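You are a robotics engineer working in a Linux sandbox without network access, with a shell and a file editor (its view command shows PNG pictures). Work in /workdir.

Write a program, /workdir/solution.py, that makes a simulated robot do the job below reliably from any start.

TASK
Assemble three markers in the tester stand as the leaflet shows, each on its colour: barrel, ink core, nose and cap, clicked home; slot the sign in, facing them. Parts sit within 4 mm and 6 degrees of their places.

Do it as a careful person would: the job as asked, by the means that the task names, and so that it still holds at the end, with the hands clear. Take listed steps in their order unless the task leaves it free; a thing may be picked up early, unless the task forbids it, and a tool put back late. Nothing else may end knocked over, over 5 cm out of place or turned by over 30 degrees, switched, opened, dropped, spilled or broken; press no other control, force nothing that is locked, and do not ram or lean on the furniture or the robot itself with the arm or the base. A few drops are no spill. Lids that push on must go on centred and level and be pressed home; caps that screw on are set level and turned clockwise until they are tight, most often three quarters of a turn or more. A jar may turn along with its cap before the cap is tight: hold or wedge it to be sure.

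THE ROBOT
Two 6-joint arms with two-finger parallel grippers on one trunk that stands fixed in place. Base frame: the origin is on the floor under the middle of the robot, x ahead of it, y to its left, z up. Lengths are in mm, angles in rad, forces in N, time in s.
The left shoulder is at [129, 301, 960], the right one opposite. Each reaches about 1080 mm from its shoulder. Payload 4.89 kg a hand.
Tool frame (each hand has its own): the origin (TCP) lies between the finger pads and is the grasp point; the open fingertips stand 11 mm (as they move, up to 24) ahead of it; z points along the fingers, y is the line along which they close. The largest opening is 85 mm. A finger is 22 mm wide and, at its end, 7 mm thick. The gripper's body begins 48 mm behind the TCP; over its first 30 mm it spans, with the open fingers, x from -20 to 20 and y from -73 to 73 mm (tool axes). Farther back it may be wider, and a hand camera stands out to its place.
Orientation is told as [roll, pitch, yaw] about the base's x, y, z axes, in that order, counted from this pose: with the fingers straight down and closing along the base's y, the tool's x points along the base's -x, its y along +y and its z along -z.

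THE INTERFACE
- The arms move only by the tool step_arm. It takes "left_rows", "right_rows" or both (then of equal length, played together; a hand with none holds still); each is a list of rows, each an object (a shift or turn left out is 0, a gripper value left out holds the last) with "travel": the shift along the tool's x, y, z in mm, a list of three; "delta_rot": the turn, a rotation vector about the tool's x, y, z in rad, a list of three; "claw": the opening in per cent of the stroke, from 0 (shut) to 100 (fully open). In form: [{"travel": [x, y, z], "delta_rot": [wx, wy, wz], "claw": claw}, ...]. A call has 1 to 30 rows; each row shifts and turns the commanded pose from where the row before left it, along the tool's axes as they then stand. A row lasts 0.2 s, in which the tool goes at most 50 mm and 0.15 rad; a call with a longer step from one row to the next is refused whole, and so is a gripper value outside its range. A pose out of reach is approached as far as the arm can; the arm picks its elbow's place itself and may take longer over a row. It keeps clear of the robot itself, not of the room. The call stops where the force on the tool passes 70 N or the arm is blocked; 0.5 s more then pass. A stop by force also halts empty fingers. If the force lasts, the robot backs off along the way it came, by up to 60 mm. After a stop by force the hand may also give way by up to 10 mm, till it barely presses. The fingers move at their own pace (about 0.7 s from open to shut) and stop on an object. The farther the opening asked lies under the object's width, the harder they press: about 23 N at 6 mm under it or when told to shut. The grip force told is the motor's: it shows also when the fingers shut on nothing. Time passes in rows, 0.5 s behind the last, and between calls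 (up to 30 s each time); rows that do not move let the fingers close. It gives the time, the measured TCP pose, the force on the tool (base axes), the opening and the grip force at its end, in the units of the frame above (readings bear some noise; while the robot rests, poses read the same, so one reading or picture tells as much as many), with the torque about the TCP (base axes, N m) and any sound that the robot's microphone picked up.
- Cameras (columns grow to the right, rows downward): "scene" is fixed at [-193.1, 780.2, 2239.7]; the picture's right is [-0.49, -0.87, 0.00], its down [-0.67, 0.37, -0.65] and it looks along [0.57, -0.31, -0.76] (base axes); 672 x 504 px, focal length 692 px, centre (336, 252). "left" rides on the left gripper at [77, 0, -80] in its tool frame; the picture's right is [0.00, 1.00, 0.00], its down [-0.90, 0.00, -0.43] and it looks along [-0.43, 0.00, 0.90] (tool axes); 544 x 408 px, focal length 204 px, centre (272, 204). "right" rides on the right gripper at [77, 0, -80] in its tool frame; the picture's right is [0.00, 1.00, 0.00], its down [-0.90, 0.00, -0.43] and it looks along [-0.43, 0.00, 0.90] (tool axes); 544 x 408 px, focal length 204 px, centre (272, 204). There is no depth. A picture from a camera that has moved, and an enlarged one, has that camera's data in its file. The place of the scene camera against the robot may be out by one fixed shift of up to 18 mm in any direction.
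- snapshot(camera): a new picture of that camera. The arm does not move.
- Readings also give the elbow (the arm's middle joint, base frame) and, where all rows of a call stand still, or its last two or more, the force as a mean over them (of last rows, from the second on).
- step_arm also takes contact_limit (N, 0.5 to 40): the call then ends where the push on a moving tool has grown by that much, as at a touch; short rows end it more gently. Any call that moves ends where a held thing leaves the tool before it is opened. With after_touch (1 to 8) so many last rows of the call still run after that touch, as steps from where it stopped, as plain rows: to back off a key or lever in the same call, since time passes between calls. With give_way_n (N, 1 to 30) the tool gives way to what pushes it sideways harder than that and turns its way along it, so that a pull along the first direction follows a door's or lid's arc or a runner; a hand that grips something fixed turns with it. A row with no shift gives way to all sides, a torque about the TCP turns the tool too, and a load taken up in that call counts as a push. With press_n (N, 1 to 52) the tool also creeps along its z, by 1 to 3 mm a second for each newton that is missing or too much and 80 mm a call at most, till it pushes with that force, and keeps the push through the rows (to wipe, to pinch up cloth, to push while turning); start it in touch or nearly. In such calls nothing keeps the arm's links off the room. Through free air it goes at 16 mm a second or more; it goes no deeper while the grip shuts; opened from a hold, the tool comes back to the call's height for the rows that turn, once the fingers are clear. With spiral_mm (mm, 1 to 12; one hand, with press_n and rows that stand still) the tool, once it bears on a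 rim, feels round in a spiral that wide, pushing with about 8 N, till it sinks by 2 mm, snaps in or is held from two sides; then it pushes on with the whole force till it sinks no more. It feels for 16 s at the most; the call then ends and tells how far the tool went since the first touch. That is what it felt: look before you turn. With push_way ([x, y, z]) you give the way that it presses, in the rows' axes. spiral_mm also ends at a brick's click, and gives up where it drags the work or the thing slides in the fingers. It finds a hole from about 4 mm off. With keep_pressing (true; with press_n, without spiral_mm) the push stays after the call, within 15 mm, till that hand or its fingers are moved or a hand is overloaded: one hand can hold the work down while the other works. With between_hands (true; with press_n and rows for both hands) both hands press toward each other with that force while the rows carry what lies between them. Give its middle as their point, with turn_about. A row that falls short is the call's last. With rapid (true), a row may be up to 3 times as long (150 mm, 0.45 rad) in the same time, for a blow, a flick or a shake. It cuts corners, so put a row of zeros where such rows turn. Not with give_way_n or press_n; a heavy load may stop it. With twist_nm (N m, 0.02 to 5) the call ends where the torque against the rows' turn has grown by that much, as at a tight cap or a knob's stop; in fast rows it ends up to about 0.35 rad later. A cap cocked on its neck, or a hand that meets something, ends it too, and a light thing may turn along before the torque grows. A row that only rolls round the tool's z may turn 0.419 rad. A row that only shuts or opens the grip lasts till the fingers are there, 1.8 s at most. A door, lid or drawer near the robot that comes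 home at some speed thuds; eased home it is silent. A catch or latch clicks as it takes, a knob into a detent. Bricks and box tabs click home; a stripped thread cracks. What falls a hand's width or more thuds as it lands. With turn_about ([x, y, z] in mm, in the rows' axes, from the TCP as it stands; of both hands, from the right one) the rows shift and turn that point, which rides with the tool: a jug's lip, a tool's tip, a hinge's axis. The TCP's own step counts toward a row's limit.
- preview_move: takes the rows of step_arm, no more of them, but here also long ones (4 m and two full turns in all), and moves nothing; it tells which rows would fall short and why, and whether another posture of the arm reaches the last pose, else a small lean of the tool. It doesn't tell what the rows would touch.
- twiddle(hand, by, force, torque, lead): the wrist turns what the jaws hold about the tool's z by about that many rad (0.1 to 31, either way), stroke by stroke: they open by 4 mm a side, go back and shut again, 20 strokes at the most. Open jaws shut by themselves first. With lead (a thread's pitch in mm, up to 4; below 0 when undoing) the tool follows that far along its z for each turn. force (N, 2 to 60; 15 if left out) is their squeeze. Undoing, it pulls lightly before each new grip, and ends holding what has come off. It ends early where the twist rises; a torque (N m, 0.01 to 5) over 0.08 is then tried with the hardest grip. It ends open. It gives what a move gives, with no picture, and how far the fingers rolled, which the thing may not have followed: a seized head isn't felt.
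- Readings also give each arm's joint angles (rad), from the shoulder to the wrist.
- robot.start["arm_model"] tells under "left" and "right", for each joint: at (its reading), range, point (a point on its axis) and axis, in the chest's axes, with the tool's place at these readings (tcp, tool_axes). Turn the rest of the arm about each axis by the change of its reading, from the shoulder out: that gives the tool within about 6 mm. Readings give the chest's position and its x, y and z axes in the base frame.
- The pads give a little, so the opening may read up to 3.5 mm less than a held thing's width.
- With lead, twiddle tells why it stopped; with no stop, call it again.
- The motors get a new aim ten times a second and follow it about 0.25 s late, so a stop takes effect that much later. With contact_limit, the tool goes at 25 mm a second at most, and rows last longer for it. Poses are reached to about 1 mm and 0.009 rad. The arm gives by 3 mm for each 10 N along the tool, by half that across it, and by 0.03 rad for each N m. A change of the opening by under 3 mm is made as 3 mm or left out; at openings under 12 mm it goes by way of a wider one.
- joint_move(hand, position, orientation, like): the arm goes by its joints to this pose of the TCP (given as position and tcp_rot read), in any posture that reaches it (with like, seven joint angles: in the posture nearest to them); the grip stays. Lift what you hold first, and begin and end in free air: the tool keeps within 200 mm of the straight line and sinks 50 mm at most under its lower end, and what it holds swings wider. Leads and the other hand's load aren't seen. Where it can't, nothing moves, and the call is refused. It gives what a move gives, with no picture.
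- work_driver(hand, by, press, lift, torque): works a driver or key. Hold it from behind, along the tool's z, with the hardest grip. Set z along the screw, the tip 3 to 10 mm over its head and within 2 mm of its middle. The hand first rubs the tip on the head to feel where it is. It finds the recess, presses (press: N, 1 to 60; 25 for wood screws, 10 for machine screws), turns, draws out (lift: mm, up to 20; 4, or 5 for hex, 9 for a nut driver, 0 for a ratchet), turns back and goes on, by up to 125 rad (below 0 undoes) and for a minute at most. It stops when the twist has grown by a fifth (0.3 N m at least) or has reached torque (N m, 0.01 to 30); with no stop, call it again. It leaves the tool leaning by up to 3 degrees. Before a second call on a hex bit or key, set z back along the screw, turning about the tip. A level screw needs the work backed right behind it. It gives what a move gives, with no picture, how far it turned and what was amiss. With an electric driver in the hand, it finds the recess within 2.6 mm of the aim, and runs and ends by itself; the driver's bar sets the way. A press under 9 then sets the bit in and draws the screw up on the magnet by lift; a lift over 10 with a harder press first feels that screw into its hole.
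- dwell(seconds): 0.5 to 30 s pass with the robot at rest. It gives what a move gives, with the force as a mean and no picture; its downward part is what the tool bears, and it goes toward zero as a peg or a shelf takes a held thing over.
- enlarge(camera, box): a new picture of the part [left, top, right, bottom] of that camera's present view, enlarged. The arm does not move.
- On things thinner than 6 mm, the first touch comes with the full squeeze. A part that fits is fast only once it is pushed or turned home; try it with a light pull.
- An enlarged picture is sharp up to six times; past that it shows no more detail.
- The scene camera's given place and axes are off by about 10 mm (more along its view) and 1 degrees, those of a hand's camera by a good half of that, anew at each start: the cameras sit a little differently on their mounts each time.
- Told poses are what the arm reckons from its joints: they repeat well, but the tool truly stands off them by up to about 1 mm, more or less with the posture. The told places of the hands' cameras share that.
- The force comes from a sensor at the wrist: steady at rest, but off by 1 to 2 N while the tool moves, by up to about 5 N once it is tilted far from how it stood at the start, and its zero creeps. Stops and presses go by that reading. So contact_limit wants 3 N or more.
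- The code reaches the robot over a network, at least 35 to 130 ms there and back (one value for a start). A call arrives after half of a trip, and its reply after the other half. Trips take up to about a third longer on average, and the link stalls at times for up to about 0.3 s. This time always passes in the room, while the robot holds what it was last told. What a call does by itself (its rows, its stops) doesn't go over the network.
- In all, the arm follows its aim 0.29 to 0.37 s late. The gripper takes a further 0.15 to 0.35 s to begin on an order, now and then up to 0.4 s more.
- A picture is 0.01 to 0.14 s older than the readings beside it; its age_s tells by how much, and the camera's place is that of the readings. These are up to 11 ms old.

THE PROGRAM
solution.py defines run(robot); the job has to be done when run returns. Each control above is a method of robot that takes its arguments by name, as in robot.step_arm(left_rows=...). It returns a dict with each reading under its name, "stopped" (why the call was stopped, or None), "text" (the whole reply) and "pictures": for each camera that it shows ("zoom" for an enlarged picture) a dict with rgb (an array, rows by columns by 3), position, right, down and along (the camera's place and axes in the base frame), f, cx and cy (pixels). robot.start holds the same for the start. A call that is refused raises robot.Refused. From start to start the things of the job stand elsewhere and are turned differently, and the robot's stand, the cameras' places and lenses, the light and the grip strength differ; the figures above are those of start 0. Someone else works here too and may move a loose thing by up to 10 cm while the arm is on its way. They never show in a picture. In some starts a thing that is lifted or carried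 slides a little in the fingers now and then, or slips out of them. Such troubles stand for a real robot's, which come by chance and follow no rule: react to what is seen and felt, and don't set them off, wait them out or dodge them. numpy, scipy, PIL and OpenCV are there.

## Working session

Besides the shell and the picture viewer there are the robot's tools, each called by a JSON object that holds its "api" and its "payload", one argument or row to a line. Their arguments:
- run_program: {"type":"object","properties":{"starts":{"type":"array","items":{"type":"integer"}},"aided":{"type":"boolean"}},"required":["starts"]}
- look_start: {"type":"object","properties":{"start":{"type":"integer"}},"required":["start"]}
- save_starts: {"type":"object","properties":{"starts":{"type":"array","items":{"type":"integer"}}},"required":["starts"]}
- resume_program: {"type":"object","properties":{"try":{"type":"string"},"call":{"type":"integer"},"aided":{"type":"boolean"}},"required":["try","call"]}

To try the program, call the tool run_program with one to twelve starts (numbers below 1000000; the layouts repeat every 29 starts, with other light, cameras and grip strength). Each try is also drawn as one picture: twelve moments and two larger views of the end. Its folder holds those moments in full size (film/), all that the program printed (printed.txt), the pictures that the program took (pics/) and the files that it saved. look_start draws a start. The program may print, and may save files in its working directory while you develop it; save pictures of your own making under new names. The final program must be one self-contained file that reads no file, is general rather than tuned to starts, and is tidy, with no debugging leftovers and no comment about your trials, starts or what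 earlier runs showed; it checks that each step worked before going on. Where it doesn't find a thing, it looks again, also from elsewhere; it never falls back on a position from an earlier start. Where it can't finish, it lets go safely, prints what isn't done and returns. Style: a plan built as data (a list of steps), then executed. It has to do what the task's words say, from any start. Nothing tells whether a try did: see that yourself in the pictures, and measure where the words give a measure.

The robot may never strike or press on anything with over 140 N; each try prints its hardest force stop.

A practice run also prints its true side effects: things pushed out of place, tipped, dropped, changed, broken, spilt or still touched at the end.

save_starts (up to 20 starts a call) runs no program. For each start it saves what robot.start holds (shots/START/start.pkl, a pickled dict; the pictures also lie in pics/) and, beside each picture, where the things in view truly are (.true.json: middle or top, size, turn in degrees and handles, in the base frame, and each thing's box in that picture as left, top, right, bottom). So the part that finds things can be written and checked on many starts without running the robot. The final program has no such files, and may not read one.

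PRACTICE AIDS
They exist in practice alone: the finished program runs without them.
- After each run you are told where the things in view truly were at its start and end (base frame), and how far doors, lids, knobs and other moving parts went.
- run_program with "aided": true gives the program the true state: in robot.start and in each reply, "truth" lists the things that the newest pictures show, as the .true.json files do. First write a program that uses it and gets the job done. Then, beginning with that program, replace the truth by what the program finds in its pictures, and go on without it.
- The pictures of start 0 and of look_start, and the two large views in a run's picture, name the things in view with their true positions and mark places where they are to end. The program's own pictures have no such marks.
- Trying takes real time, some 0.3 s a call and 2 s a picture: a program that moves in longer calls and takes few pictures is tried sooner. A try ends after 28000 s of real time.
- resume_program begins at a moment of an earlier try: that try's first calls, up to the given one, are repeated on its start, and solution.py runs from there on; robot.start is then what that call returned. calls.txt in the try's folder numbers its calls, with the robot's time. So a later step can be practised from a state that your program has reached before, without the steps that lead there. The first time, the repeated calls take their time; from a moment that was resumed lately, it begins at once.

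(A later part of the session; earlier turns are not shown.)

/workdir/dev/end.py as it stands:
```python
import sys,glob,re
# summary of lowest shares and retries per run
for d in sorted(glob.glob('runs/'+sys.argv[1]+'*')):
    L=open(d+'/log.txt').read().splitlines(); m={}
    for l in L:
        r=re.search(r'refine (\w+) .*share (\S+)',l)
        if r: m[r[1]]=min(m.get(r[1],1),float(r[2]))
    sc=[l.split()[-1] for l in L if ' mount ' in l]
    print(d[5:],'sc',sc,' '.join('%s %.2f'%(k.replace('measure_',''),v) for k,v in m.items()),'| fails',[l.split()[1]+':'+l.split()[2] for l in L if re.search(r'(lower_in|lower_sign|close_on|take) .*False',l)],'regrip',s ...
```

{"api": "run_program", "payload": {
  "starts": [30,31,32,33,34,35,36,37,38,39],
  "aided": true
}}

```text
start 30: the program ran to its end; ended at 600 s after 361 calls; force stops 0; side effects: none; picture: runs/022_start30/film.png
truly, at the start (base frame, mm): red marker barrel middle [820.0, 550.0, 796.0], turned -90.0 degrees; red ink core middle [745.0, 630.0, 800.0], turned -90.0 degrees; green marker barrel middle [670.0, 550.0, 796.0], turned -90.0 degrees; green ink core middle [820.0, 630.0, 800.0], turned -90.0 degrees; blue marker barrel middle [745.0, 550.0, 796.0], turned -90.0 degrees; blue ink core middle [670.0, 630.0, 800.0], turned -90.0 degrees; tester sign middle [896.0, 577.0, 844.0], turned -90.0 degrees; red marker nose middle [820.0, 150.0, 783.0], turned -90.0 degrees; red jumbo cap middle [670.0, 70.0, 782.0], turned -90.0 degrees; green marker nose middle [745.0, 150.0, 783.0], turned -90.0 degrees; green jumbo cap middle [820.0, 70.0, 782.0], turned -90.0 degrees; blue marker nose middle [670.0, 150.0, 783.0], turned -90.0 degrees; blue jumbo cap middle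 [745.0, 70.0, 782.0], turned -90.0 degrees; marker kit board middle [785.0, 350.0, 757.0], turned -90.0 degrees
truly, at the end (base frame, mm): red marker barrel middle [845.0, 408.0, 806.0], turned -90.0 degrees; red ink core middle [845.0, 408.0, 814.0], turned -76.0 degrees; green marker barrel middle [845.0, 350.0, 806.0], turned -90.0 degrees; green ink core middle [844.0, 349.0, 814.0], turned -91.0 degrees; blue marker barrel middle [844.0, 292.0, 806.0], turned -70.0 degrees; blue ink core middle [845.0, 292.0, 814.0], turned -91.0 degrees; tester sign middle [895.0, 351.0, 854.0], turned -90.0 degrees; red marker nose middle [845.0, 408.0, 863.0], turned -90.0 degrees; red jumbo cap middle [845.0, 408.0, 876.0], turned -104.0 degrees; green marker nose middle [845.0, 350.0, 863.0], turned -90.0 degrees; green jumbo cap middle [845.0, 350.0, 876.0], turned -90.0 degrees; blue marker nose middle [844.0, 292.0, 863.0], turned -90.0 degrees; blue jumbo cap middle [844.0, 292.0, 876.0], turned -90.0 degrees; marker kit board middle [785.0, 350.0, 757.0], turned -90.0 degrees; tester stand middle [863.0, 350.0, 771.0], turned -90.0 degrees
All steps done.

start 31: the program ran to its end; ended at 586 s after 352 calls; force stops 0; side effects: none; picture: runs/022_start31/film.png
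truly, at the start (base frame, mm): red marker barrel middle [870.0, 500.0, 796.0], turned -90.0 degrees; red ink core middle [795.0, 580.0, 800.0], turned -90.0 degrees; green marker barrel middle [720.0, 500.0, 796.0], turned -90.0 degrees; green ink core middle [870.0, 580.0, 800.0], turned -90.0 degrees; blue marker barrel middle [795.0, 500.0, 796.0], turned -90.0 degrees; blue ink core middle [720.0, 580.0, 800.0], turned -90.0 degrees; tester sign middle [946.0, 527.0, 844.0], turned -90.0 degrees; red marker nose middle [870.0, 100.0, 783.0], turned -90.0 degrees; red jumbo cap middle [720.0, 20.0, 782.0], turned -90.0 degrees; green marker nose middle [795.0, 100.0, 783.0], turned -90.0 degrees; green jumbo cap middle [870.0, 20.0, 782.0], turned -90.0 degrees; blue marker nose middle [720.0, 100.0, 783.0], turned -90.0 degrees; blue jumbo cap middle [795.0, 20.0, 782.0], turned -90.0 degrees
truly, at the end (base frame, mm): red marker barrel middle [894.0, 358.0, 806.0], turned -91.0 degrees; red ink core middle [894.0, 357.0, 814.0], turned -90.0 degrees; green marker barrel middle [894.0, 300.0, 806.0], turned -91.0 degrees; green ink core middle [894.0, 300.0, 814.0], turned -101.0 degrees; blue marker barrel middle [895.0, 242.0, 806.0], turned -90.0 degrees; blue ink core middle [894.0, 242.0, 814.0], turned -90.0 degrees; tester sign middle [944.0, 301.0, 854.0], turned -90.0 degrees; red marker nose middle [894.0, 358.0, 863.0], turned -90.0 degrees; red jumbo cap middle [894.0, 358.0, 876.0], turned -90.0 degrees; green marker nose middle [894.0, 300.0, 863.0], turned -90.0 degrees; green jumbo cap middle [894.0, 300.0, 876.0], turned -90.0 degrees; blue marker nose middle [895.0, 242.0, 863.0], turned -90.0 degrees; blue jumbo cap middle [895.0, 242.0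, 876.0], turned -90.0 degrees; marker kit board middle [835.0, 300.0, 757.0], turned -90.0 degrees; tester stand middle [913.0, 300.0, 771.0], turned -90.0 degrees
All steps done.

start 32: the program ran to its end; ended at 548 s after 338 calls; force stops 0; side effects: none; picture: runs/022_start32/film.png
truly, at the start (base frame, mm): red marker barrel middle [820.0, 500.0, 796.0], turned -90.0 degrees; red ink core middle [745.0, 580.0, 800.0], turned -90.0 degrees; green marker barrel middle [670.0, 500.0, 796.0], turned -90.0 degrees; green ink core middle [820.0, 580.0, 800.0], turned -90.0 degrees; blue marker barrel middle [745.0, 500.0, 796.0], turned -90.0 degrees; blue ink core middle [670.0, 580.0, 800.0], turned -90.0 degrees; tester sign middle [896.0, 527.0, 844.0], turned -90.0 degrees; red marker nose middle [820.0, 100.0, 783.0], turned -90.0 degrees; red jumbo cap middle [670.0, 20.0, 782.0], turned -90.0 degrees; green marker nose middle [745.0, 100.0, 783.0], turned -90.0 degrees; green jumbo cap middle [820.0, 20.0, 782.0], turned -90.0 degrees; blue marker nose middle [670.0, 100.0, 783.0], turned -90.0 degrees; blue jumbo cap middle [745.0, 20.0, 782.0], turned -90.0 degrees; marker kit board middle [785.0, 300.0, 757.0], turned -90.0 degrees
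truly, at the end (base frame, mm): red marker barrel middle [844.0, 359.0, 806.0], turned -90.0 degrees; red ink core middle [844.0, 359.0, 814.0], turned -90.0 degrees; green marker barrel middle [844.0, 300.0, 806.0], turned -75.0 degrees; green ink core middle [845.0, 301.0, 814.0], turned -91.0 degrees; blue marker barrel middle [845.0, 242.0, 806.0], turned -90.0 degrees; blue ink core middle [844.0, 242.0, 814.0], turned -90.0 degrees; tester sign middle [894.0, 301.0, 854.0], turned -90.0 degrees; red marker nose middle [844.0, 359.0, 863.0], turned -90.0 degrees; red jumbo cap middle [844.0, 359.0, 876.0], turned -90.0 degrees; green marker nose middle [844.0, 300.0, 863.0], turned -90.0 degrees; green jumbo cap middle [844.0, 300.0, 876.0], turned -90.0 degrees; blue marker nose middle [845.0, 242.0, 863.0], turned -90.0 degrees; blue jumbo cap middle [845.0, 242.0, 876.0], turned -90.0 degrees; marker kit board middle [785.0, 300.0, 757.0], turned -90.0 degrees; tester stand middle [863.0, 300.0, 771.0], turned -90.0 degrees
All steps done.

start 33: the program ran to its end; ended at 654 s after 372 calls; force stops 0; side effects: none; picture: runs/022_start33/film.png
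truly, at the start (base frame, mm): red marker barrel middle [820.0, 450.0, 796.0], turned -90.0 degrees; red ink core middle [745.0, 530.0, 800.0], turned -90.0 degrees; green marker barrel middle [670.0, 450.0, 796.0], turned -90.0 degrees; green ink core middle [820.0, 530.0, 800.0], turned -90.0 degrees; blue marker barrel middle [745.0, 450.0, 796.0], turned -90.0 degrees; blue ink core middle [670.0, 530.0, 800.0], turned -90.0 degrees; tester sign middle [896.0, 477.0, 844.0], turned -90.0 degrees; red marker nose middle [820.0, 50.0, 783.0], turned -90.0 degrees; red jumbo cap middle [670.0, -30.0, 782.0], turned -90.0 degrees; green marker nose middle [745.0, 50.0, 783.0], turned -90.0 degrees; green jumbo cap middle [820.0, -30.0, 782.0], turned -90.0 degrees; blue marker nose middle [670.0, 50.0, 783.0], turned -90.0 degrees; blue jumbo cap middle [745.0, -30.0, 782.0], turned -90.0 degrees
truly, at the end (base frame, mm): red marker barrel middle [845.0, 308.0, 806.0], turned -91.0 degrees; red ink core middle [845.0, 308.0, 814.0], turned -90.0 degrees; green marker barrel middle [844.0, 250.0, 806.0], turned -90.0 degrees; green ink core middle [844.0, 249.0, 814.0], turned -105.0 degrees; blue marker barrel middle [845.0, 192.0, 806.0], turned -90.0 degrees; blue ink core middle [845.0, 191.0, 814.0], turned -90.0 degrees; tester sign middle [894.0, 250.0, 854.0], turned -90.0 degrees; red marker nose middle [845.0, 308.0, 863.0], turned -90.0 degrees; red jumbo cap middle [845.0, 308.0, 876.0], turned -90.0 degrees; green marker nose middle [844.0, 250.0, 863.0], turned -90.0 degrees; green jumbo cap middle [844.0, 250.0, 876.0], turned 48.0 degrees; blue marker nose middle [845.0, 192.0, 863.0], turned -90.0 degrees; blue jumbo cap middle [845.0, 192.0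, 876.0], turned -90.0 degrees; marker kit board middle [785.0, 250.0, 757.0], turned -90.0 degrees; tester stand middle [863.0, 250.0, 771.0], turned -90.0 degrees
The green ink core slipped out of the fingers.
The green cap slipped out of the fingers.
All steps done.

start 34: the program ran to its end; ended at 564 s after 321 calls; force stops 0; side effects: none; picture: runs/022_start34/film.png
truly, at the start (base frame, mm): red marker barrel middle [870.0, 450.0, 796.0], turned -90.0 degrees; red ink core middle [795.0, 530.0, 800.0], turned -90.0 degrees; green marker barrel middle [720.0, 450.0, 796.0], turned -90.0 degrees; green ink core middle [870.0, 530.0, 800.0], turned -90.0 degrees; blue marker barrel middle [795.0, 450.0, 796.0], turned -90.0 degrees; blue ink core middle [720.0, 530.0, 800.0], turned -90.0 degrees; tester sign middle [946.0, 477.0, 844.0], turned -90.0 degrees; red marker nose middle [870.0, 50.0, 783.0], turned -90.0 degrees; red jumbo cap middle [720.0, -30.0, 782.0], turned -90.0 degrees; green marker nose middle [795.0, 50.0, 783.0], turned -90.0 degrees; green jumbo cap middle [870.0, -30.0, 782.0], turned -90.0 degrees; blue marker nose middle [720.0, 50.0, 783.0], turned -90.0 degrees; blue jumbo cap middle [795.0, -30.0, 782.0], turned -90.0 degrees
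truly, at the end (base frame, mm): red marker barrel middle [894.0, 309.0, 806.0], turned -90.0 degrees; red ink core middle [894.0, 308.0, 814.0], turned -90.0 degrees; green marker barrel middle [895.0, 250.0, 806.0], turned -90.0 degrees; green ink core middle [894.0, 250.0, 814.0], turned -90.0 degrees; blue marker barrel middle [895.0, 192.0, 806.0], turned -90.0 degrees; blue ink core middle [894.0, 192.0, 814.0], turned -90.0 degrees; tester sign middle [944.0, 251.0, 854.0], turned -90.0 degrees; red marker nose middle [894.0, 309.0, 863.0], turned -90.0 degrees; red jumbo cap middle [894.0, 309.0, 876.0], turned -90.0 degrees; green marker nose middle [895.0, 250.0, 863.0], turned -90.0 degrees; green jumbo cap middle [895.0, 250.0, 876.0], turned -90.0 degrees; blue marker nose middle [895.0, 192.0, 863.0], turned -90.0 degrees; blue jumbo cap middle [895.0, 192.0, 876.0], turned -90.0 degrees; marker kit board middle [835.0, 250.0, 757.0], turned -90.0 degrees; tester stand middle [913.0, 250.0, 771.0], turned -90.0 degrees
All steps done.

start 35: the program ran to its end; ended at 570 s after 337 calls; force stops 0; side effects: none; picture: runs/022_start35/film.png
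truly, at the start (base frame, mm): red marker barrel middle [820.0, 550.0, 796.0], turned -90.0 degrees; red ink core middle [745.0, 630.0, 800.0], turned -90.0 degrees; green marker barrel middle [670.0, 550.0, 796.0], turned -90.0 degrees; green ink core middle [820.0, 630.0, 800.0], turned -90.0 degrees; blue marker barrel middle [745.0, 550.0, 796.0], turned -90.0 degrees; blue ink core middle [670.0, 630.0, 800.0], turned -90.0 degrees; tester sign middle [896.0, 577.0, 844.0], turned -90.0 degrees; red marker nose middle [820.0, 150.0, 783.0], turned -90.0 degrees; red jumbo cap middle [670.0, 70.0, 782.0], turned -90.0 degrees; green marker nose middle [745.0, 150.0, 783.0], turned -90.0 degrees; green jumbo cap middle [820.0, 70.0, 782.0], turned -90.0 degrees; blue marker nose middle [670.0, 150.0, 783.0], turned -90.0 degrees; blue jumbo cap middle [745.0, 70.0, 782.0], turned -90.0 degrees; marker kit board middle [785.0, 350.0, 757.0], turned -90.0 degrees
truly, at the end (base frame, mm): red marker barrel middle [844.0, 408.0, 806.0], turned -90.0 degrees; red ink core middle [845.0, 407.0, 814.0], turned -90.0 degrees; green marker barrel middle [844.0, 350.0, 806.0], turned -90.0 degrees; green ink core middle [844.0, 351.0, 814.0], turned -90.0 degrees; blue marker barrel middle [844.0, 292.0, 806.0], turned -90.0 degrees; blue ink core middle [844.0, 292.0, 814.0], turned -89.0 degrees; tester sign middle [894.0, 351.0, 854.0], turned -90.0 degrees; red marker nose middle [844.0, 408.0, 863.0], turned -90.0 degrees; red jumbo cap middle [844.0, 408.0, 876.0], turned -91.0 degrees; green marker nose middle [844.0, 350.0, 863.0], turned -91.0 degrees; green jumbo cap middle [844.0, 350.0, 876.0], turned -90.0 degrees; blue marker nose middle [844.0,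 292.0, 863.0], turned -90.0 degrees; blue jumbo cap middle [844.0, 292.0, 876.0], turned -90.0 degrees; marker kit board middle [785.0, 350.0, 757.0], turned -90.0 degrees; tester stand middle [863.0, 350.0, 771.0], turned -90.0 degrees
All steps done.

start 36: the program ran to its end; ended at 557 s after 342 calls; force stops 0; side effects: none; picture: runs/022_start36/film.png
truly, at the start (base frame, mm): red marker barrel middle [870.0, 450.0, 796.0], turned -90.0 degrees; red ink core middle [795.0, 530.0, 800.0], turned -90.0 degrees; green marker barrel middle [720.0, 450.0, 796.0], turned -90.0 degrees; green ink core middle [870.0, 530.0, 800.0], turned -90.0 degrees; blue marker barrel middle [795.0, 450.0, 796.0], turned -90.0 degrees; blue ink core middle [720.0, 530.0, 800.0], turned -90.0 degrees; tester sign middle [946.0, 477.0, 844.0], turned -90.0 degrees; red marker nose middle [870.0, 50.0, 783.0], turned -90.0 degrees; red jumbo cap middle [720.0, -30.0, 782.0], turned -90.0 degrees; green marker nose middle [795.0, 50.0, 783.0], turned -90.0 degrees; green jumbo cap middle [870.0, -30.0, 782.0], turned -90.0 degrees; blue marker nose middle [720.0, 50.0, 783.0], turned -90.0 degrees; blue jumbo cap middle [795.0, -30.0, 782.0], turned -90.0 degrees
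truly, at the end (base frame, mm): red marker barrel middle [894.0, 308.0, 806.0], turned -90.0 degrees; red ink core middle [894.0, 307.0, 814.0], turned -90.0 degrees; green marker barrel middle [894.0, 251.0, 806.0], turned -90.0 degrees; green ink core middle [894.0, 251.0, 814.0], turned -90.0 degrees; blue marker barrel middle [894.0, 192.0, 806.0], turned -90.0 degrees; blue ink core middle [895.0, 192.0, 814.0], turned -90.0 degrees; tester sign middle [944.0, 251.0, 854.0], turned -90.0 degrees; red marker nose middle [894.0, 307.0, 863.0], turned -90.0 degrees; red jumbo cap middle [894.0, 307.0, 876.0], turned -90.0 degrees; green marker nose middle [894.0, 251.0, 863.0], turned -90.0 degrees; green jumbo cap middle [894.0, 251.0, 876.0], turned -90.0 degrees; blue marker nose middle [894.0, 192.0, 863.0], turned -90.0 degrees; blue jumbo cap middle [894.0, 192.0, 876.0], turned -90.0 degrees; marker kit board middle [835.0, 250.0, 757.0], turned -90.0 degrees; tester stand middle [913.0, 250.0, 771.0], turned -90.0 degrees
All steps done.

start 37: the program ran to its end; ended at 190 s after 123 calls; force stops 0; side effects: none; picture: runs/022_start37/film.png
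truly, at the start (base frame, mm): red marker barrel middle [820.0, 500.0, 796.0], turned -90.0 degrees; red ink core middle [745.0, 580.0, 800.0], turned -90.0 degrees; green marker barrel middle [670.0, 500.0, 796.0], turned -90.0 degrees; green ink core middle [820.0, 580.0, 800.0], turned -90.0 degrees; blue marker barrel middle [745.0, 500.0, 796.0], turned -90.0 degrees; blue ink core middle [670.0, 580.0, 800.0], turned -90.0 degrees; tester sign middle [896.0, 527.0, 844.0], turned -90.0 degrees; red marker nose middle [820.0, 100.0, 783.0], turned -90.0 degrees; red jumbo cap middle [670.0, 20.0, 782.0], turned -90.0 degrees; green marker nose middle [745.0, 100.0, 783.0], turned -90.0 degrees; green jumbo cap middle [820.0, 20.0, 782.0], turned -90.0 degrees; blue marker nose middle [670.0, 100.0, 783.0], turned -90.0 degrees; blue jumbo cap middle [745.0, 20.0, 782.0], turned -90.0 degrees
truly, at the end (base frame, mm): red marker barrel middle [844.0, 358.0, 806.0], turned -90.0 degrees; red ink core middle [745.0, 580.0, 800.0], turned -90.0 degrees; green marker barrel middle [670.0, 500.0, 796.0], turned -90.0 degrees; green ink core middle [820.0, 580.0, 800.0], turned -90.0 degrees; blue marker barrel middle [745.0, 500.0, 796.0], turned -90.0 degrees; blue ink core middle [670.0, 580.0, 800.0], turned -90.0 degrees; tester sign middle [896.0, 527.0, 844.0], turned -90.0 degrees; red marker nose middle [820.0, 100.0, 783.0], turned -90.0 degrees; red jumbo cap middle [670.0, 20.0, 782.0], turned -90.0 degrees; green marker nose middle [745.0, 100.0, 783.0], turned -90.0 degrees; green jumbo cap middle [820.0, 20.0, 782.0], turned -90.0 degrees; blue marker nose middle [670.0, 100.0, 783.0], turned -90.0 degrees; blue jumbo cap middle [745.0, 20.0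, 782.0], turned -90.0 degrees; marker kit board middle [785.0, 300.0, 757.0], turned -90.0 degrees; tester stand middle [863.0, 300.0, 771.0], turned -90.0 degrees
Could not fit the green barrel: it is nowhere to be seen.
Not done: fit the green barrel; fit the blue barrel; fit the red ink core; fit the green ink core; fit the blue ink core; fit the red nose; fit the green nose; fit the blue nose; fit the red cap; fit the green cap; fit the blue cap; check the markers; slot the sign in.

start 38: the program ran to its end; ended at 685 s after 429 calls; force stops 0; side effects: none; picture: runs/022_start38/film.png
truly, at the start (base frame, mm): red marker barrel middle [820.0, 500.0, 796.0], turned -90.0 degrees; red ink core middle [745.0, 580.0, 800.0], turned -90.0 degrees; green marker barrel middle [670.0, 500.0, 796.0], turned -90.0 degrees; green ink core middle [820.0, 580.0, 800.0], turned -90.0 degrees; blue marker barrel middle [745.0, 500.0, 796.0], turned -90.0 degrees; blue ink core middle [670.0, 580.0, 800.0], turned -90.0 degrees; tester sign middle [896.0, 527.0, 844.0], turned -90.0 degrees; red marker nose middle [820.0, 100.0, 783.0], turned -90.0 degrees; red jumbo cap middle [670.0, 20.0, 782.0], turned -90.0 degrees; green marker nose middle [745.0, 100.0, 783.0], turned -90.0 degrees; green jumbo cap middle [820.0, 20.0, 782.0], turned -90.0 degrees; blue marker nose middle [670.0, 100.0, 783.0], turned -90.0 degrees; blue jumbo cap middle [745.0, 20.0, 782.0], turned -90.0 degrees
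truly, at the end (base frame, mm): red marker barrel middle [844.0, 358.0, 806.0], turned -90.0 degrees; red ink core middle [844.0, 358.0, 814.0], turned -91.0 degrees; green marker barrel middle [844.0, 300.0, 806.0], turned -90.0 degrees; green ink core middle [844.0, 300.0, 814.0], turned -89.0 degrees; blue marker barrel middle [844.0, 242.0, 806.0], turned -90.0 degrees; blue ink core middle [845.0, 242.0, 814.0], turned -90.0 degrees; tester sign middle [894.0, 300.0, 854.0], turned -90.0 degrees; red marker nose middle [844.0, 358.0, 863.0], turned -90.0 degrees; red jumbo cap middle [844.0, 358.0, 876.0], turned -90.0 degrees; green marker nose middle [844.0, 300.0, 863.0], turned -90.0 degrees; green jumbo cap middle [844.0, 300.0, 876.0], turned -90.0 degrees; blue marker nose middle [844.0, 242.0, 863.0], turned -90.0 degrees; blue jumbo cap middle [844.0, 242.0, 876.0], turned -90.0 degrees; marker kit board middle [785.0, 300.0, 757.0], turned -90.0 degrees; tester stand middle [863.0, 300.0, 771.0], turned -90.0 degrees
All steps done.

start 39: the program ran to its end; ended at 608 s after 356 calls; force stops 0; side effects: none; picture: runs/022_start39/film.png
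truly, at the start (base frame, mm): red marker barrel middle [820.0, 450.0, 796.0], turned -90.0 degrees; red ink core middle [745.0, 530.0, 800.0], turned -90.0 degrees; green marker barrel middle [670.0, 450.0, 796.0], turned -90.0 degrees; green ink core middle [820.0, 530.0, 800.0], turned -90.0 degrees; blue marker barrel middle [745.0, 450.0, 796.0], turned -90.0 degrees; blue ink core middle [670.0, 530.0, 800.0], turned -90.0 degrees; tester sign middle [896.0, 477.0, 844.0], turned -90.0 degrees; red marker nose middle [820.0, 50.0, 783.0], turned -90.0 degrees; red jumbo cap middle [670.0, -30.0, 782.0], turned -90.0 degrees; green marker nose middle [745.0, 50.0, 783.0], turned -90.0 degrees; green jumbo cap middle [820.0, -30.0, 782.0], turned -90.0 degrees; blue marker nose middle [670.0, 50.0, 783.0], turned -90.0 degrees; blue jumbo cap middle [745.0, -30.0, 782.0], turned -90.0 degrees; marker kit board middle [785.0, 250.0, 757.0], turned -90.0 degrees
truly, at the end (base frame, mm): red marker barrel middle [844.0, 308.0, 806.0], turned -90.0 degrees; red ink core middle [843.0, 308.0, 814.0], turned -90.0 degrees; green marker barrel middle [844.0, 250.0, 806.0], turned -90.0 degrees; green ink core middle [845.0, 251.0, 814.0], turned -90.0 degrees; blue marker barrel middle [844.0, 192.0, 806.0], turned -90.0 degrees; blue ink core middle [844.0, 193.0, 814.0], turned -90.0 degrees; tester sign middle [895.0, 251.0, 854.0], turned -90.0 degrees; red marker nose middle [844.0, 308.0, 863.0], turned -90.0 degrees; red jumbo cap middle [844.0, 308.0, 876.0], turned -90.0 degrees; green marker nose middle [844.0, 250.0, 863.0], turned -90.0 degrees; green jumbo cap middle [844.0, 250.0, 876.0], turned -90.0 degrees; blue marker nose middle [844.0,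 192.0, 863.0], turned -105.0 degrees; blue jumbo cap middle [844.0, 192.0, 876.0], turned -90.0 degrees; marker kit board middle [785.0, 250.0, 757.0], turned -90.0 degrees; tester stand middle [863.0, 250.0, 771.0], turned -90.0 degrees
The blue nose slipped out of the fingers.
All steps done.
```

```bash
cd /workdir; python dev/end.py 022
```

```text
022_start30 sc ['0.33'] take 0.82 hold 0.75 place 0.63 excess 0.72 sign 0.87 hover_sign 1.00 | fails ['#233:lower_in'] regrip 0 push 0
022_start31 sc ['0.26'] take 0.78 hold 0.87 place 0.78 excess 0.77 sign 0.84 hover_sign 0.78 | fails ['#325:lower_sign'] regrip 1 push 1
022_start32 sc ['0.24'] take 0.76 hold 0.81 place 0.78 excess 0.75 sign 0.87 hover_sign 0.99 | fails [] regrip 0 push 0
022_start33 sc ['0.32'] take 0.78 hold 0.84 place 0.64 excess 0.05 lies_as_seen 0.84 sign 0.87 hover_sign 1.00 | fails [] regrip 0 push 2
022_start34 sc ['0.24'] take 0.80 hold 0.83 place 0.72 excess 0.74 sign 0.87 hover_sign 0.99 | fails [] regrip 0 push 0
022_start35 sc ['0.27'] take 0.75 hold 0.84 place 0.79 excess 0.74 sign 0.82 hover_sign 0.95 | fails [] regrip 0 push 0
022_start36 sc ['0.23'] take 0.79 hold 0.84 place 0.81 excess 0.74 sign 0.88 hover_sign 1.00 | fails [] regrip 0 push 0
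022_start37 sc ['0.28'] take 0.79 hold 0.99 place 1.00 excess 0.73 | fails [] regrip 0 push -12
022_start38 sc ['0.19'] take 0.78 hold 0.88 place 0.82 excess 0.75 sign 0.87 hover_sign 0.00 | fails ['#322:lower_sign', '#338:lower_sign', '#354:lower_sign', '#370:lower_sign', '#386:lower_sign', '#402:lower_sign'] regrip 6 push 6
022_start39 sc ['0.25'] take 0.80 hold 0.86 place 0.79 excess 0.74 lies_as_seen 0.99 sign 0.87 hover_sign 1.00 | fails [] regrip 0 push 1
```

```bash
cd /workdir && ls && wc -l src/*.py && cat build.sh && cat src/a_kit.py
```

```text
__pycache__
build.sh
dev
pics
runs
shots
solution.py
src
src_v1
src_v2
start0
v
  164 src/a_kit.py
  275 src/b_vision.py
  169 src/c_hand.py
  788 src/d_job.py
   73 src/z_debug.py
 1469 total
#!/bin/sh
cd /workdir
cat src/a_kit.py src/b_vision.py src/c_hand.py src/d_job.py > solution.py
[ "$1" = final ] || cat src/z_debug.py $1 >> solution.py
python -m py_compile solution.py && wc -l solution.py
"""Assemble three markers in the tester stand and slot the sign in behind them.

The left hand does the work, guided by its own camera, the wrist force and the
microphone. Lengths are in mm, angles in rad and forces in N.
"""
from collections import namedtuple
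from itertools import chain, dropwhile, product

import cv2
import numpy as np
from scipy.ndimage import gaussian_filter1d, label, map_coordinates
from scipy.optimize import least_squares
from scipy.spatial.transform import Rotation

# ------------------------------------------------------------------ geometry

X, Y, UP = np.eye(3)
FINGERS_DOWN = np.diag([-1.0, 1.0, -1.0])


def unit(vector):
    return vector / np.linalg.norm(vector)


def turned(rotation_vector):
    return Rotation.from_rotvec(rotation_vector).as_matrix()


def turn_between(start, end):
    """The rotation vector that takes one frame to another, in the first frame's axes."""
    return Rotation.from_matrix(start.T @ end).as_rotvec()


def frame_of(z, y):
    """The frame with this z axis whose y axis comes nearest to the given one."""
    x = unit(np.cross(y, z))
    return np.c_[x, np.cross(unit(z), x), unit(z)]


class Pose(namedtuple('Pose', 'origin frame')):
    """A place and three axes; a @ b is the pose b, given in the axes of a."""

    def __matmul__(self, other):
        return Pose(self.at(other.origin), self.frame @ other.frame)

    def at(self, points):
        return self.origin + np.asarray(points) @ self.frame.T

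    def local(self, points):
        return (points - self.origin) @ self.frame

    def inverse(self):
        return Pose(self.local(np.zeros(3)), self.frame.T)

    def shifted(self, shift):
        return Pose(self.origin + shift, self.frame)


def grid(*spans):
    """Points that fill a box."""
    return np.array(list(product(*(np.linspace(*span, 5) for span in spans))))


def offset(x=0.0, y=0.0, z=0.0, turn=(0, 0, 0)):
    return Pose(np.array([x, y, z], float), turned(turn))


# ------------------------------------------------------------------ the kit

# A shape is a list of convex sections, given by their corners in the thing's own axes.
Section = namedtuple('Section', 'corners surface')
PLAIN, COLOURED, SHADED = range(3)


def round_section(*outline, surface=COLOURED):
    """A body of revolution from (height, radius) pairs."""
    angles = np.linspace(0, 2 * np.pi, 48, endpoint=False)
    return Section(np.array([(r * np.cos(a), r * np.sin(a), h) for h, r in outline for a in angles]),
                   surface)


def box_section(xs, ys, zs):
    return Section(np.array(list(product(xs, ys, zs)), float), COLOURED)


def cut(shape, low):
    """What is left of a shape above a height."""
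    return [Section(np.maximum(corners, [-np.inf, -np.inf, low]), surface)
            for corners, surface in shape if corners[:, 2].max() > low]


COLOURS = ('red', 'green', 'blue')

# From the part's foot:  hidden, what its rack covers; tips, where the fingertips end on it;
#                        ledge, where fingertips can push on it.
# From the stand:        row, where it is kept; stored, the height of its foot there;
#                        entry, where the foot meets its place; seat, where the foot ends.
# click is the push that snaps it home.
Part = namedtuple('Part', 'name shape length width hidden tips row stored entry seat click ledge',
                  defaults=(0, 0))

BARREL = Part('barrel',
              [round_section((0, 8.9), (1.6, 10.45), (39.4, 10.45)),
               round_section((39.4, 10.47), (69.6, 10.47), surface=PLAIN),
               round_section((69.6, 10.45), (77.5, 10.45)),
               round_section((77.5, 8.55), (84.7, 8.55), (86, 7.25)),
               round_section((86, 6.5), surface=SHADED)],
              length=86, width=21, hidden=19, tips=58, row=200, stored=-39.6, entry=0, seat=-30)
CORE = Part('ink core',
            [round_section((0, 4.55), (1.55, 6.1), (92.45, 6.1), (94, 4.55))],
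            length=94, width=12.4, hidden=19, tips=76, row=280, stored=-40.2, entry=56, seat=-26)
NOSE = Part('nose',
            [round_section((0, 10.45), (14, 10.45)),
             round_section((14, 8.15), (24, 8.15), (34, 4.2)),
             round_section((34, 2.45), (41, 2.45), (43.7, 1))],
            length=44, width=21, hidden=0, tips=3, row=-200, stored=-32.6, entry=68, seat=48,
            click=22, ledge=14)
CAP = Part('cap',
           [round_section((0, 10.85), (36, 10.9), (40.5, 10.35), (42, 9.1))],
           length=42, width=22.2, hidden=0, tips=16, row=-280, stored=-32.6, entry=92, seat=62,
           click=20, ledge=42)
CAP_MOUTH = [round_section((0, 7.5), surface=SHADED)]
PARTS = (BARREL, CORE, NOSE, CAP)

# The stand's axes start in its middle ring: x towards the slot, y along the row of rings.
STAND_FRONT, STAND_HALF_LENGTH, RACK, BOARD, TABLE = 27, 95, -18.5, -44.5, -53.5
STORES = (-24, -99, -174)
RING_OUTER, RING_INNER, RING_PITCH = 17.1, 12.05, 58
RING = [round_section((0, RING_OUTER)), round_section((0.01, RING_INNER), surface=PLAIN)]
SLOT_BEHIND, SLOT_LENGTH, SLOT_WIDTH, SLOT_DEPTH = 51.6, 141, 3.5, 30
SLOT = [box_section((-SLOT_WIDTH / 2, SLOT_WIDTH / 2), (-SLOT_LENGTH, 0), (0,))]

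# What rises from the table, as (x from, x to, y from, y to, top).
BLOCKS = [
    (-199, 81, -320, 320, BOARD),
    (-STAND_FRONT, 65, -STAND_HALF_LENGTH, STAND_HALF_LENGTH, 0),
    *((-195, -3, part.row - 19, part.row + 19, RACK) for part in (BARREL, CORE)),
    *((x - 15, x + 15, part.row - 15, part.row + 15, part.stored) for x in STORES for part in (NOSE, CAP)),
    (40, 80, 142, 316, -26),    # the sign's holder
    (42, 66, 155, 300, 143),    # the sign
]

# The sign's axes start at the left end of its foot: x out of its back, z up its edge.
SIGN_WIDTH, SIGN_HEIGHT, SIGN_THICKNESS, SIGN_STORED = 140, 182, 2.8, -40.3
SIGN = [box_section((-SIGN_THICKNESS / 2, SIGN_THICKNESS / 2), (-SIGN_WIDTH, 0), (0, SIGN_HEIGHT))]
SIGN_PANEL = [box_section((-SIGN_THICKNESS / 2,), (2 - SIGN_WIDTH, -2), (35, 141))]


def waist(part):
    """The height on a part that comes to lie between the middles of the pads."""
    return part.tips + 10


def end_over_end(part, pose):
    """The pose of a part that fills the same room the other way round."""
    return pose @ offset(z=part.length, turn=np.pi * Y)


def station(parts):
    """The shape of one place in the stand with these parts in it."""
    return RING + cut([Section(corners + part.seat * UP, surface)
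                       for part in parts for corners, surface in part.shape], 0.02)
```

```bash
cd /workdir && cat src/b_vision.py
```

```text
# ------------------------------------------------------------------ seeing

# How purely a pixel shows each colour, and the level from which it counts as that colour.
TINTS = {
    'red': (lambda r, g, b: (r - g - 0.8 * np.abs(g - b)) / (r + 10), 0.3),
    'green': (lambda r, g, b: (g - np.maximum(r, 0.7 * b + 0.3 * r)) / (g + 10), 0.17),
    'blue': (lambda r, g, b: (b - 0.75 * g - 0.25 * r) / (b + 10), 0.25),
    'yellow': (lambda r, g, b: (g - b - np.abs(r - 1.15 * g)) / (g + 10), 0.35),
    'white': (lambda r, g, b: (np.minimum(g, b) - np.maximum(r - g, 0)) / 100, 0.6),
    'black': (lambda r, g, b: 1 - r / 60, 0.6),
}


def colour_cast(rgb):
    """The colour cast of a picture, from its grey surfaces."""
    rgb = rgb.astype(np.float32)
    level = rgb.mean(2)
    grey = (level > 40) & (level < 235) & (np.ptp(rgb, axis=2) < 0.3 * level)
    return np.median(rgb[grey] / level[grey][:, None], axis=0) if grey.any() else np.ones(3)


class View:
    """A picture with its camera, whose axes are the picture's right, down and along."""

    def __init__(self, rgb, camera, focal, centre):
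        self.rgb, self.camera, self.focal, self.centre = rgb, camera, focal, centre
        self.size = rgb.shape[:2]
        self.tints, self.labelled = {}, {}

    def project(self, points):
        local = self.camera.local(points)
        return self.centre + self.focal * local[..., :2] / np.maximum(local[..., 2:], 1)

    def rays(self, pixels):
        flat = (pixels - self.centre) / self.focal
        return np.concatenate([flat, np.ones_like(flat[..., :1])], -1) @ self.camera.frame.T

    def at_height(self, pixels, height):
        """Where the rays through these pixels meet a level plane."""
        eye, rays = self.camera.origin, self.rays(pixels)
        return eye + rays * (height - eye[2]) / np.minimum(rays[..., 2:], -0.05)

    def pixels_per_mm(self, point):
        return self.focal / max(self.camera.local(point)[2], 1)

    def within(self, pixels, margin=0):
        return ((pixels >= margin) & (pixels <= np.array(self.size[::-1]) - 1 - margin)).all(-1)

    def tint(self, colour):
        if colour not in self.tints:
            self.tints[colour] = TINTS[colour][0](*np.moveaxis(self.rgb, 2, 0))
        return self.tints[colour]

    def patches(self, colour):
        """The connected patches of a colour: their label picture, areas and middles."""
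        if colour not in self.labelled:
            mask = (self.tint(colour) > TINTS[colour][1]).astype(np.uint8)
            _, labels, stats, middles = cv2.connectedComponentsWithStats(mask, connectivity=4)
            self.labelled[colour] = labels, stats[:, cv2.CC_STAT_AREA], middles
        return self.labelled[colour]

    def spots(self, colour, height, least):
        """The middles of the patches that would cover so many square mm at a height."""
        _, areas, middles = self.patches(colour)
        return [middle for area, middle in zip(areas[1:], middles[1:])
                if area > max(20, least * self.pixels_per_mm(self.at_height(middle, height)) ** 2)]

    def edges(self, colour, pixels, normals, span):
        """How far along each normal the colour ends, and whether it was seen to end."""
        steps = np.arange(-span - 2, span + 2.01, 0.5)
        spots = pixels[:, None] + steps[:, None] * normals[:, None]
        tint, *rgb = (map_coordinates(plane, [spots[..., 1], spots[..., 0]], order=1, mode='nearest')
                      for plane in (self.tint(colour), *np.moveaxis(self.rgb, 2, 0)))
        fall = np.maximum(-gaussian_filter1d(tint, 2.5, order=1, mode='nearest'), 0)
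        strength = fall ** 2 * (np.gradient(rgb, axis=2) ** 2).sum(0)
        peak = steps[strength.argmax(1)]
        weight = strength * (np.abs(steps - peak[:, None]) <= 1.5) + 1e-12
        seen = (fall.max(1) > 0.012) & (np.abs(peak) <= span)
        return (weight * steps).sum(1) / weight.sum(1), seen


def paint(view, shape, pose):
    """The mask of a shape's surfaces, and the rim of each section in space."""
    eye_height = pose.local(view.camera.origin)[2]
    mask, rims = np.zeros(view.size, np.uint8), []
    for corners, surface in sorted(shape, key=lambda s: -abs(s.corners[:, 2].mean() - eye_height)):
        points = pose.at(corners)
        pixels = np.clip(view.project(points), -20000, 20000).astype(np.float32)
        hull = cv2.convexHull(pixels, returnPoints=False)[:, 0]
        cv2.fillConvexPoly(mask, np.int32(np.round(pixels[hull] * 16)), surface, shift=4)
        rims.append(points[hull])
    return mask, rims


def border(view, shape, pose):
    """Points in space at which a shape's colour ends, with outward normals in the picture."""
    mask, rims = paint(view, shape, pose)
    points, normals = [], []
    for rim in rims:
        rim = np.vstack([rim, rim[:1]])
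        lengths = np.linalg.norm(np.diff(rim, axis=0), axis=1)
        run = np.r_[0, np.cumsum(lengths)]
        pitch = 2.5 / view.pixels_per_mm(rim.mean(0))
        marks = np.arange(pitch / 2, run[-1] - pitch / 2, pitch)
        before, here, after = (np.stack([np.interp(marks + lead * pitch, run, c) for c in rim.T], 1)
                               for lead in (-0.4, 0, 0.4))
        tangents = view.project(after) - view.project(before)
        points.append(here)
        normals.append(tangents[:, ::-1] * [1, -1] / (np.hypot(*tangents.T)[:, None] + 1e-9))
    points, normals = np.vstack(points), np.vstack(normals)
    pixels = view.project(points)
    inner, outer = (map_coordinates(mask, (pixels + lead * normals).T[::-1], order=0).astype(int)
                    for lead in (-1.5, 1.5))
    keep = (inner + outer == COLOURED) & view.within(pixels, 4)
    return points[keep], (normals * (inner - outer)[:, None])[keep]


def overlap(view, colour, shape, pose):
    """How well a shape explains the colour patches that it touches, from 0 to 1."""
    mask, rims = paint(view, shape, pose)
    if view.within(view.project(np.vstack(rims))).mean() < 0.8:
        return 0.0
    labels, areas, _ = view.patches(colour)
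    covered, shaded = (np.bincount(labels[mask == surface], minlength=len(areas))
                       for surface in (COLOURED, SHADED))
    return covered[1:].sum() / max(covered[0] + (areas - shaded)[1:][covered[1:] > 0].sum(), 1)


def refine(views, colour, shape, start, shift, turn=(0, 0, 0), pivot=(0, 0, 0), using=None,
           spans=(4, 2, 1)):
    """Fit a shape's outline to the colour edges in the views.

    shift and turn (about pivot) are the likely errors of start, in its own axes; using
    picks the outline's points that count; spans are the distances searched, pass by pass.
    Returns the pose and the share of the outline that lies on an edge.
    """
    slack = np.maximum(np.r_[shift, turn], 1e-5)
    pose, change, share = start, np.zeros(6), 0.0
    for span in spans:
        slopes, gaps, total = [], [], 0
        for view in views:
            points, normals = border(view, shape, pose)
            keep = using(pose.local(points)) if using else np.ones(len(points), bool)
            if not keep.any():
                continue
            points, normals, total = points[keep], normals[keep], total + keep.sum()
            scale, pixels = view.pixels_per_mm(points.mean(0)), view.project(points)
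            offsets, seen = view.edges(colour, pixels, normals, max(span * scale, 2))
            slope = np.stack([((view.project(points + axis) - pixels) * normals).sum(1)
                              for axis in start.frame.T], 1) / scale
            levers = (points - pose.at(pivot)) @ start.frame
            slopes.append(np.c_[slope, np.cross(levers, slope)][seen])
            gaps.append(offsets[seen] / scale)
        if sum(map(len, gaps)) < 3:
            return start, 0.0
        slopes, gaps, step = np.vstack(slopes), np.concatenate(gaps), np.zeros(6)
        for width in np.geomspace(2 * span, span / 4, 7):
            weight = 400 / len(gaps) / (1 + ((gaps - slopes @ step) / width) ** 2) ** 2
            step = np.linalg.solve((slopes.T * weight) @ slopes + np.diag(slack ** -2),
                                   (slopes.T * weight) @ gaps - change / slack ** 2)
        change += step
        pose = start @ offset(*(change[:3] + pivot), turn=change[3:]) @ offset(*np.negative(pivot))
        share = (np.abs(gaps - slopes @ step) < 0.6).sum() / total
    return pose, share


def best_first(scored):
    return sorted(scored, key=lambda item: -item[0])


def coloured_centres(shape):
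    return [section.corners.mean(0) for section in shape if section.surface == COLOURED]


def search(view, colour, shape, height, frames, turn=(0, 0, 0)):
    """The (overlap, pose) pairs of a shape with its origin at this height, the best first."""
    centres, found = coloured_centres(shape), []
    for middle in view.spots(colour, height, 40):
        guesses = [Pose(view.at_height(middle, height + (frame @ centre)[2]) - frame @ centre, frame)
                   for frame in frames for centre in centres]
        scores = [overlap(view, colour, shape, guess) for guess in guesses]
        for best in np.argsort(scores)[::-1][:2]:
            if scores[best] > 0.25:
                level = 10 * (np.abs(guesses[best].frame[2]) < 0.7)
                pose, _ = refine([view], colour, shape, guesses[best], level, turn,
                                 np.mean(centres, 0), spans=(8, 4, 2))
                found.append((overlap(view, colour, shape, pose), pose))
    return best_first(found)


def lumps(views, colour, cells):
    """The middles of the largest bodies of a colour in a block of cells, from views round it."""
    solid = np.isfinite(cells[..., 0])
    for view in views:
        pixels = view.project(cells[solid])
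        solid[solid] = map_coordinates(view.patches(colour)[0], pixels.T[::-1], order=0) > 0
    bodies, _ = label(solid)
    sizes = np.bincount(bodies.ravel())[1:]
    return [cells[bodies == body + 1].mean(0) for body in np.argsort(-sizes)[:3] if sizes[body] > 40]


def cover(view, colour, shape, pose):
    """The share of a shape's coloured surface at which the view shows that colour."""
    inside = paint(view, shape, pose)[0] == COLOURED
    return np.count_nonzero(view.patches(colour)[0][inside]) / max(inside.sum(), 1)


def match_loose(views, colour, shape, guess, using=None, standing=False):
    """How well a shape matches the views near a rough guess, from 0 to 1, and its pose there."""
    shift, turn = ((10, 10, 0), (0, 0, 0)) if standing else ((10, 10, 10), (0.3, 0.3, 0))
    pose, share = refine(views, colour, shape, guess, shift, turn, np.mean(coloured_centres(shape), 0),
                         using, spans=(8, 5, 3, 2, 1))
    return share * min(cover(view, colour, shape, pose) for view in views), pose


def search_loose(views, colour, shape, cells):
    """The (match, pose) pairs of a shape that lies anyhow within a block of cells."""
    frames = [turned(heading * UP) @ turned(tilt * Y) for tilt in np.arange(7) * np.pi / 6
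              for heading in np.arange(12 if np.sin(tilt) > 0.1 else 1) * np.pi / 6]
    centres, found = coloured_centres(shape), []
    for point in lumps(views, colour, cells):
        guesses = [Pose(point - frame @ centre, frame) for frame in frames for centre in centres]
        guesses.sort(key=lambda guess: -sum(overlap(view, colour, shape, guess) for view in views))
        found += [match_loose(views, colour, shape, guess @ offset(z=along))
                  for guess, along in product(guesses[:4], (0, -10, 10))]
    return found


def mouth_light(views, shape, pose):
    """How bright a hollow shape's mouth is against its outside; 1 if the mouth does not show."""
    ratios = []
    for view in views:
        mask, light = paint(view, shape, pose)[0], view.rgb.sum(2)
        if np.count_nonzero(mask == SHADED) > 40:
            ratios.append(np.median(light[mask == SHADED]) / np.median(light[mask == COLOURED]))
    return np.mean(ratios or [1])


def solve_mount(views, stand, places):
    """The camera's error on its mount and the stand's pose, from views of the empty rings.

    Also returns the scatter of the rings' edges round that solution.
    """
    edges = []
    for view, colour in product(views, COLOURS):
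        matches = search(view, colour, RING, stand.origin[2], [stand.frame])
        if not matches:
            continue
        ring, share = refine([view], colour, RING, matches[0][1], (20, 20, 20))
        if share > 0.6:
            points, normals = border(view, RING, ring)
            pixels = view.project(points)
            offsets, seen = view.edges(colour, pixels, normals, 3)
            outer = np.linalg.norm(points - ring.origin, axis=1) > (RING_OUTER + RING_INNER) / 2
            edges.append((view, colour, (pixels + offsets[:, None] * normals)[seen], outer[seen]))
    if len(edges) < 2 * len(views):
        return offset(), stand, np.inf

    def poses(x):
        return offset(*x[:3], turn=x[3:6]), stand @ offset(*x[6:9], turn=x[9] * UP)

    def misfit(x):
        error, base = poses(x)
        gaps = []
        for view, colour, pixels, outer in edges:
            centre = base.at(places[colour] * Y)
            true_view = View(view.rgb, view.camera @ error, view.focal, view.centre)
            radii = np.linalg.norm(true_view.at_height(pixels, centre[2]) - centre, axis=1)
            gaps.append(radii - np.where(outer, RING_OUTER + x[10], RING_INNER + x[11]))
        return np.concatenate(gaps)

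    fit = least_squares(misfit, np.zeros(12), loss='soft_l1', f_scale=0.2, x_scale='jac')
    return (*poses(fit.x), np.percentile(np.abs(fit.fun), 95))
```

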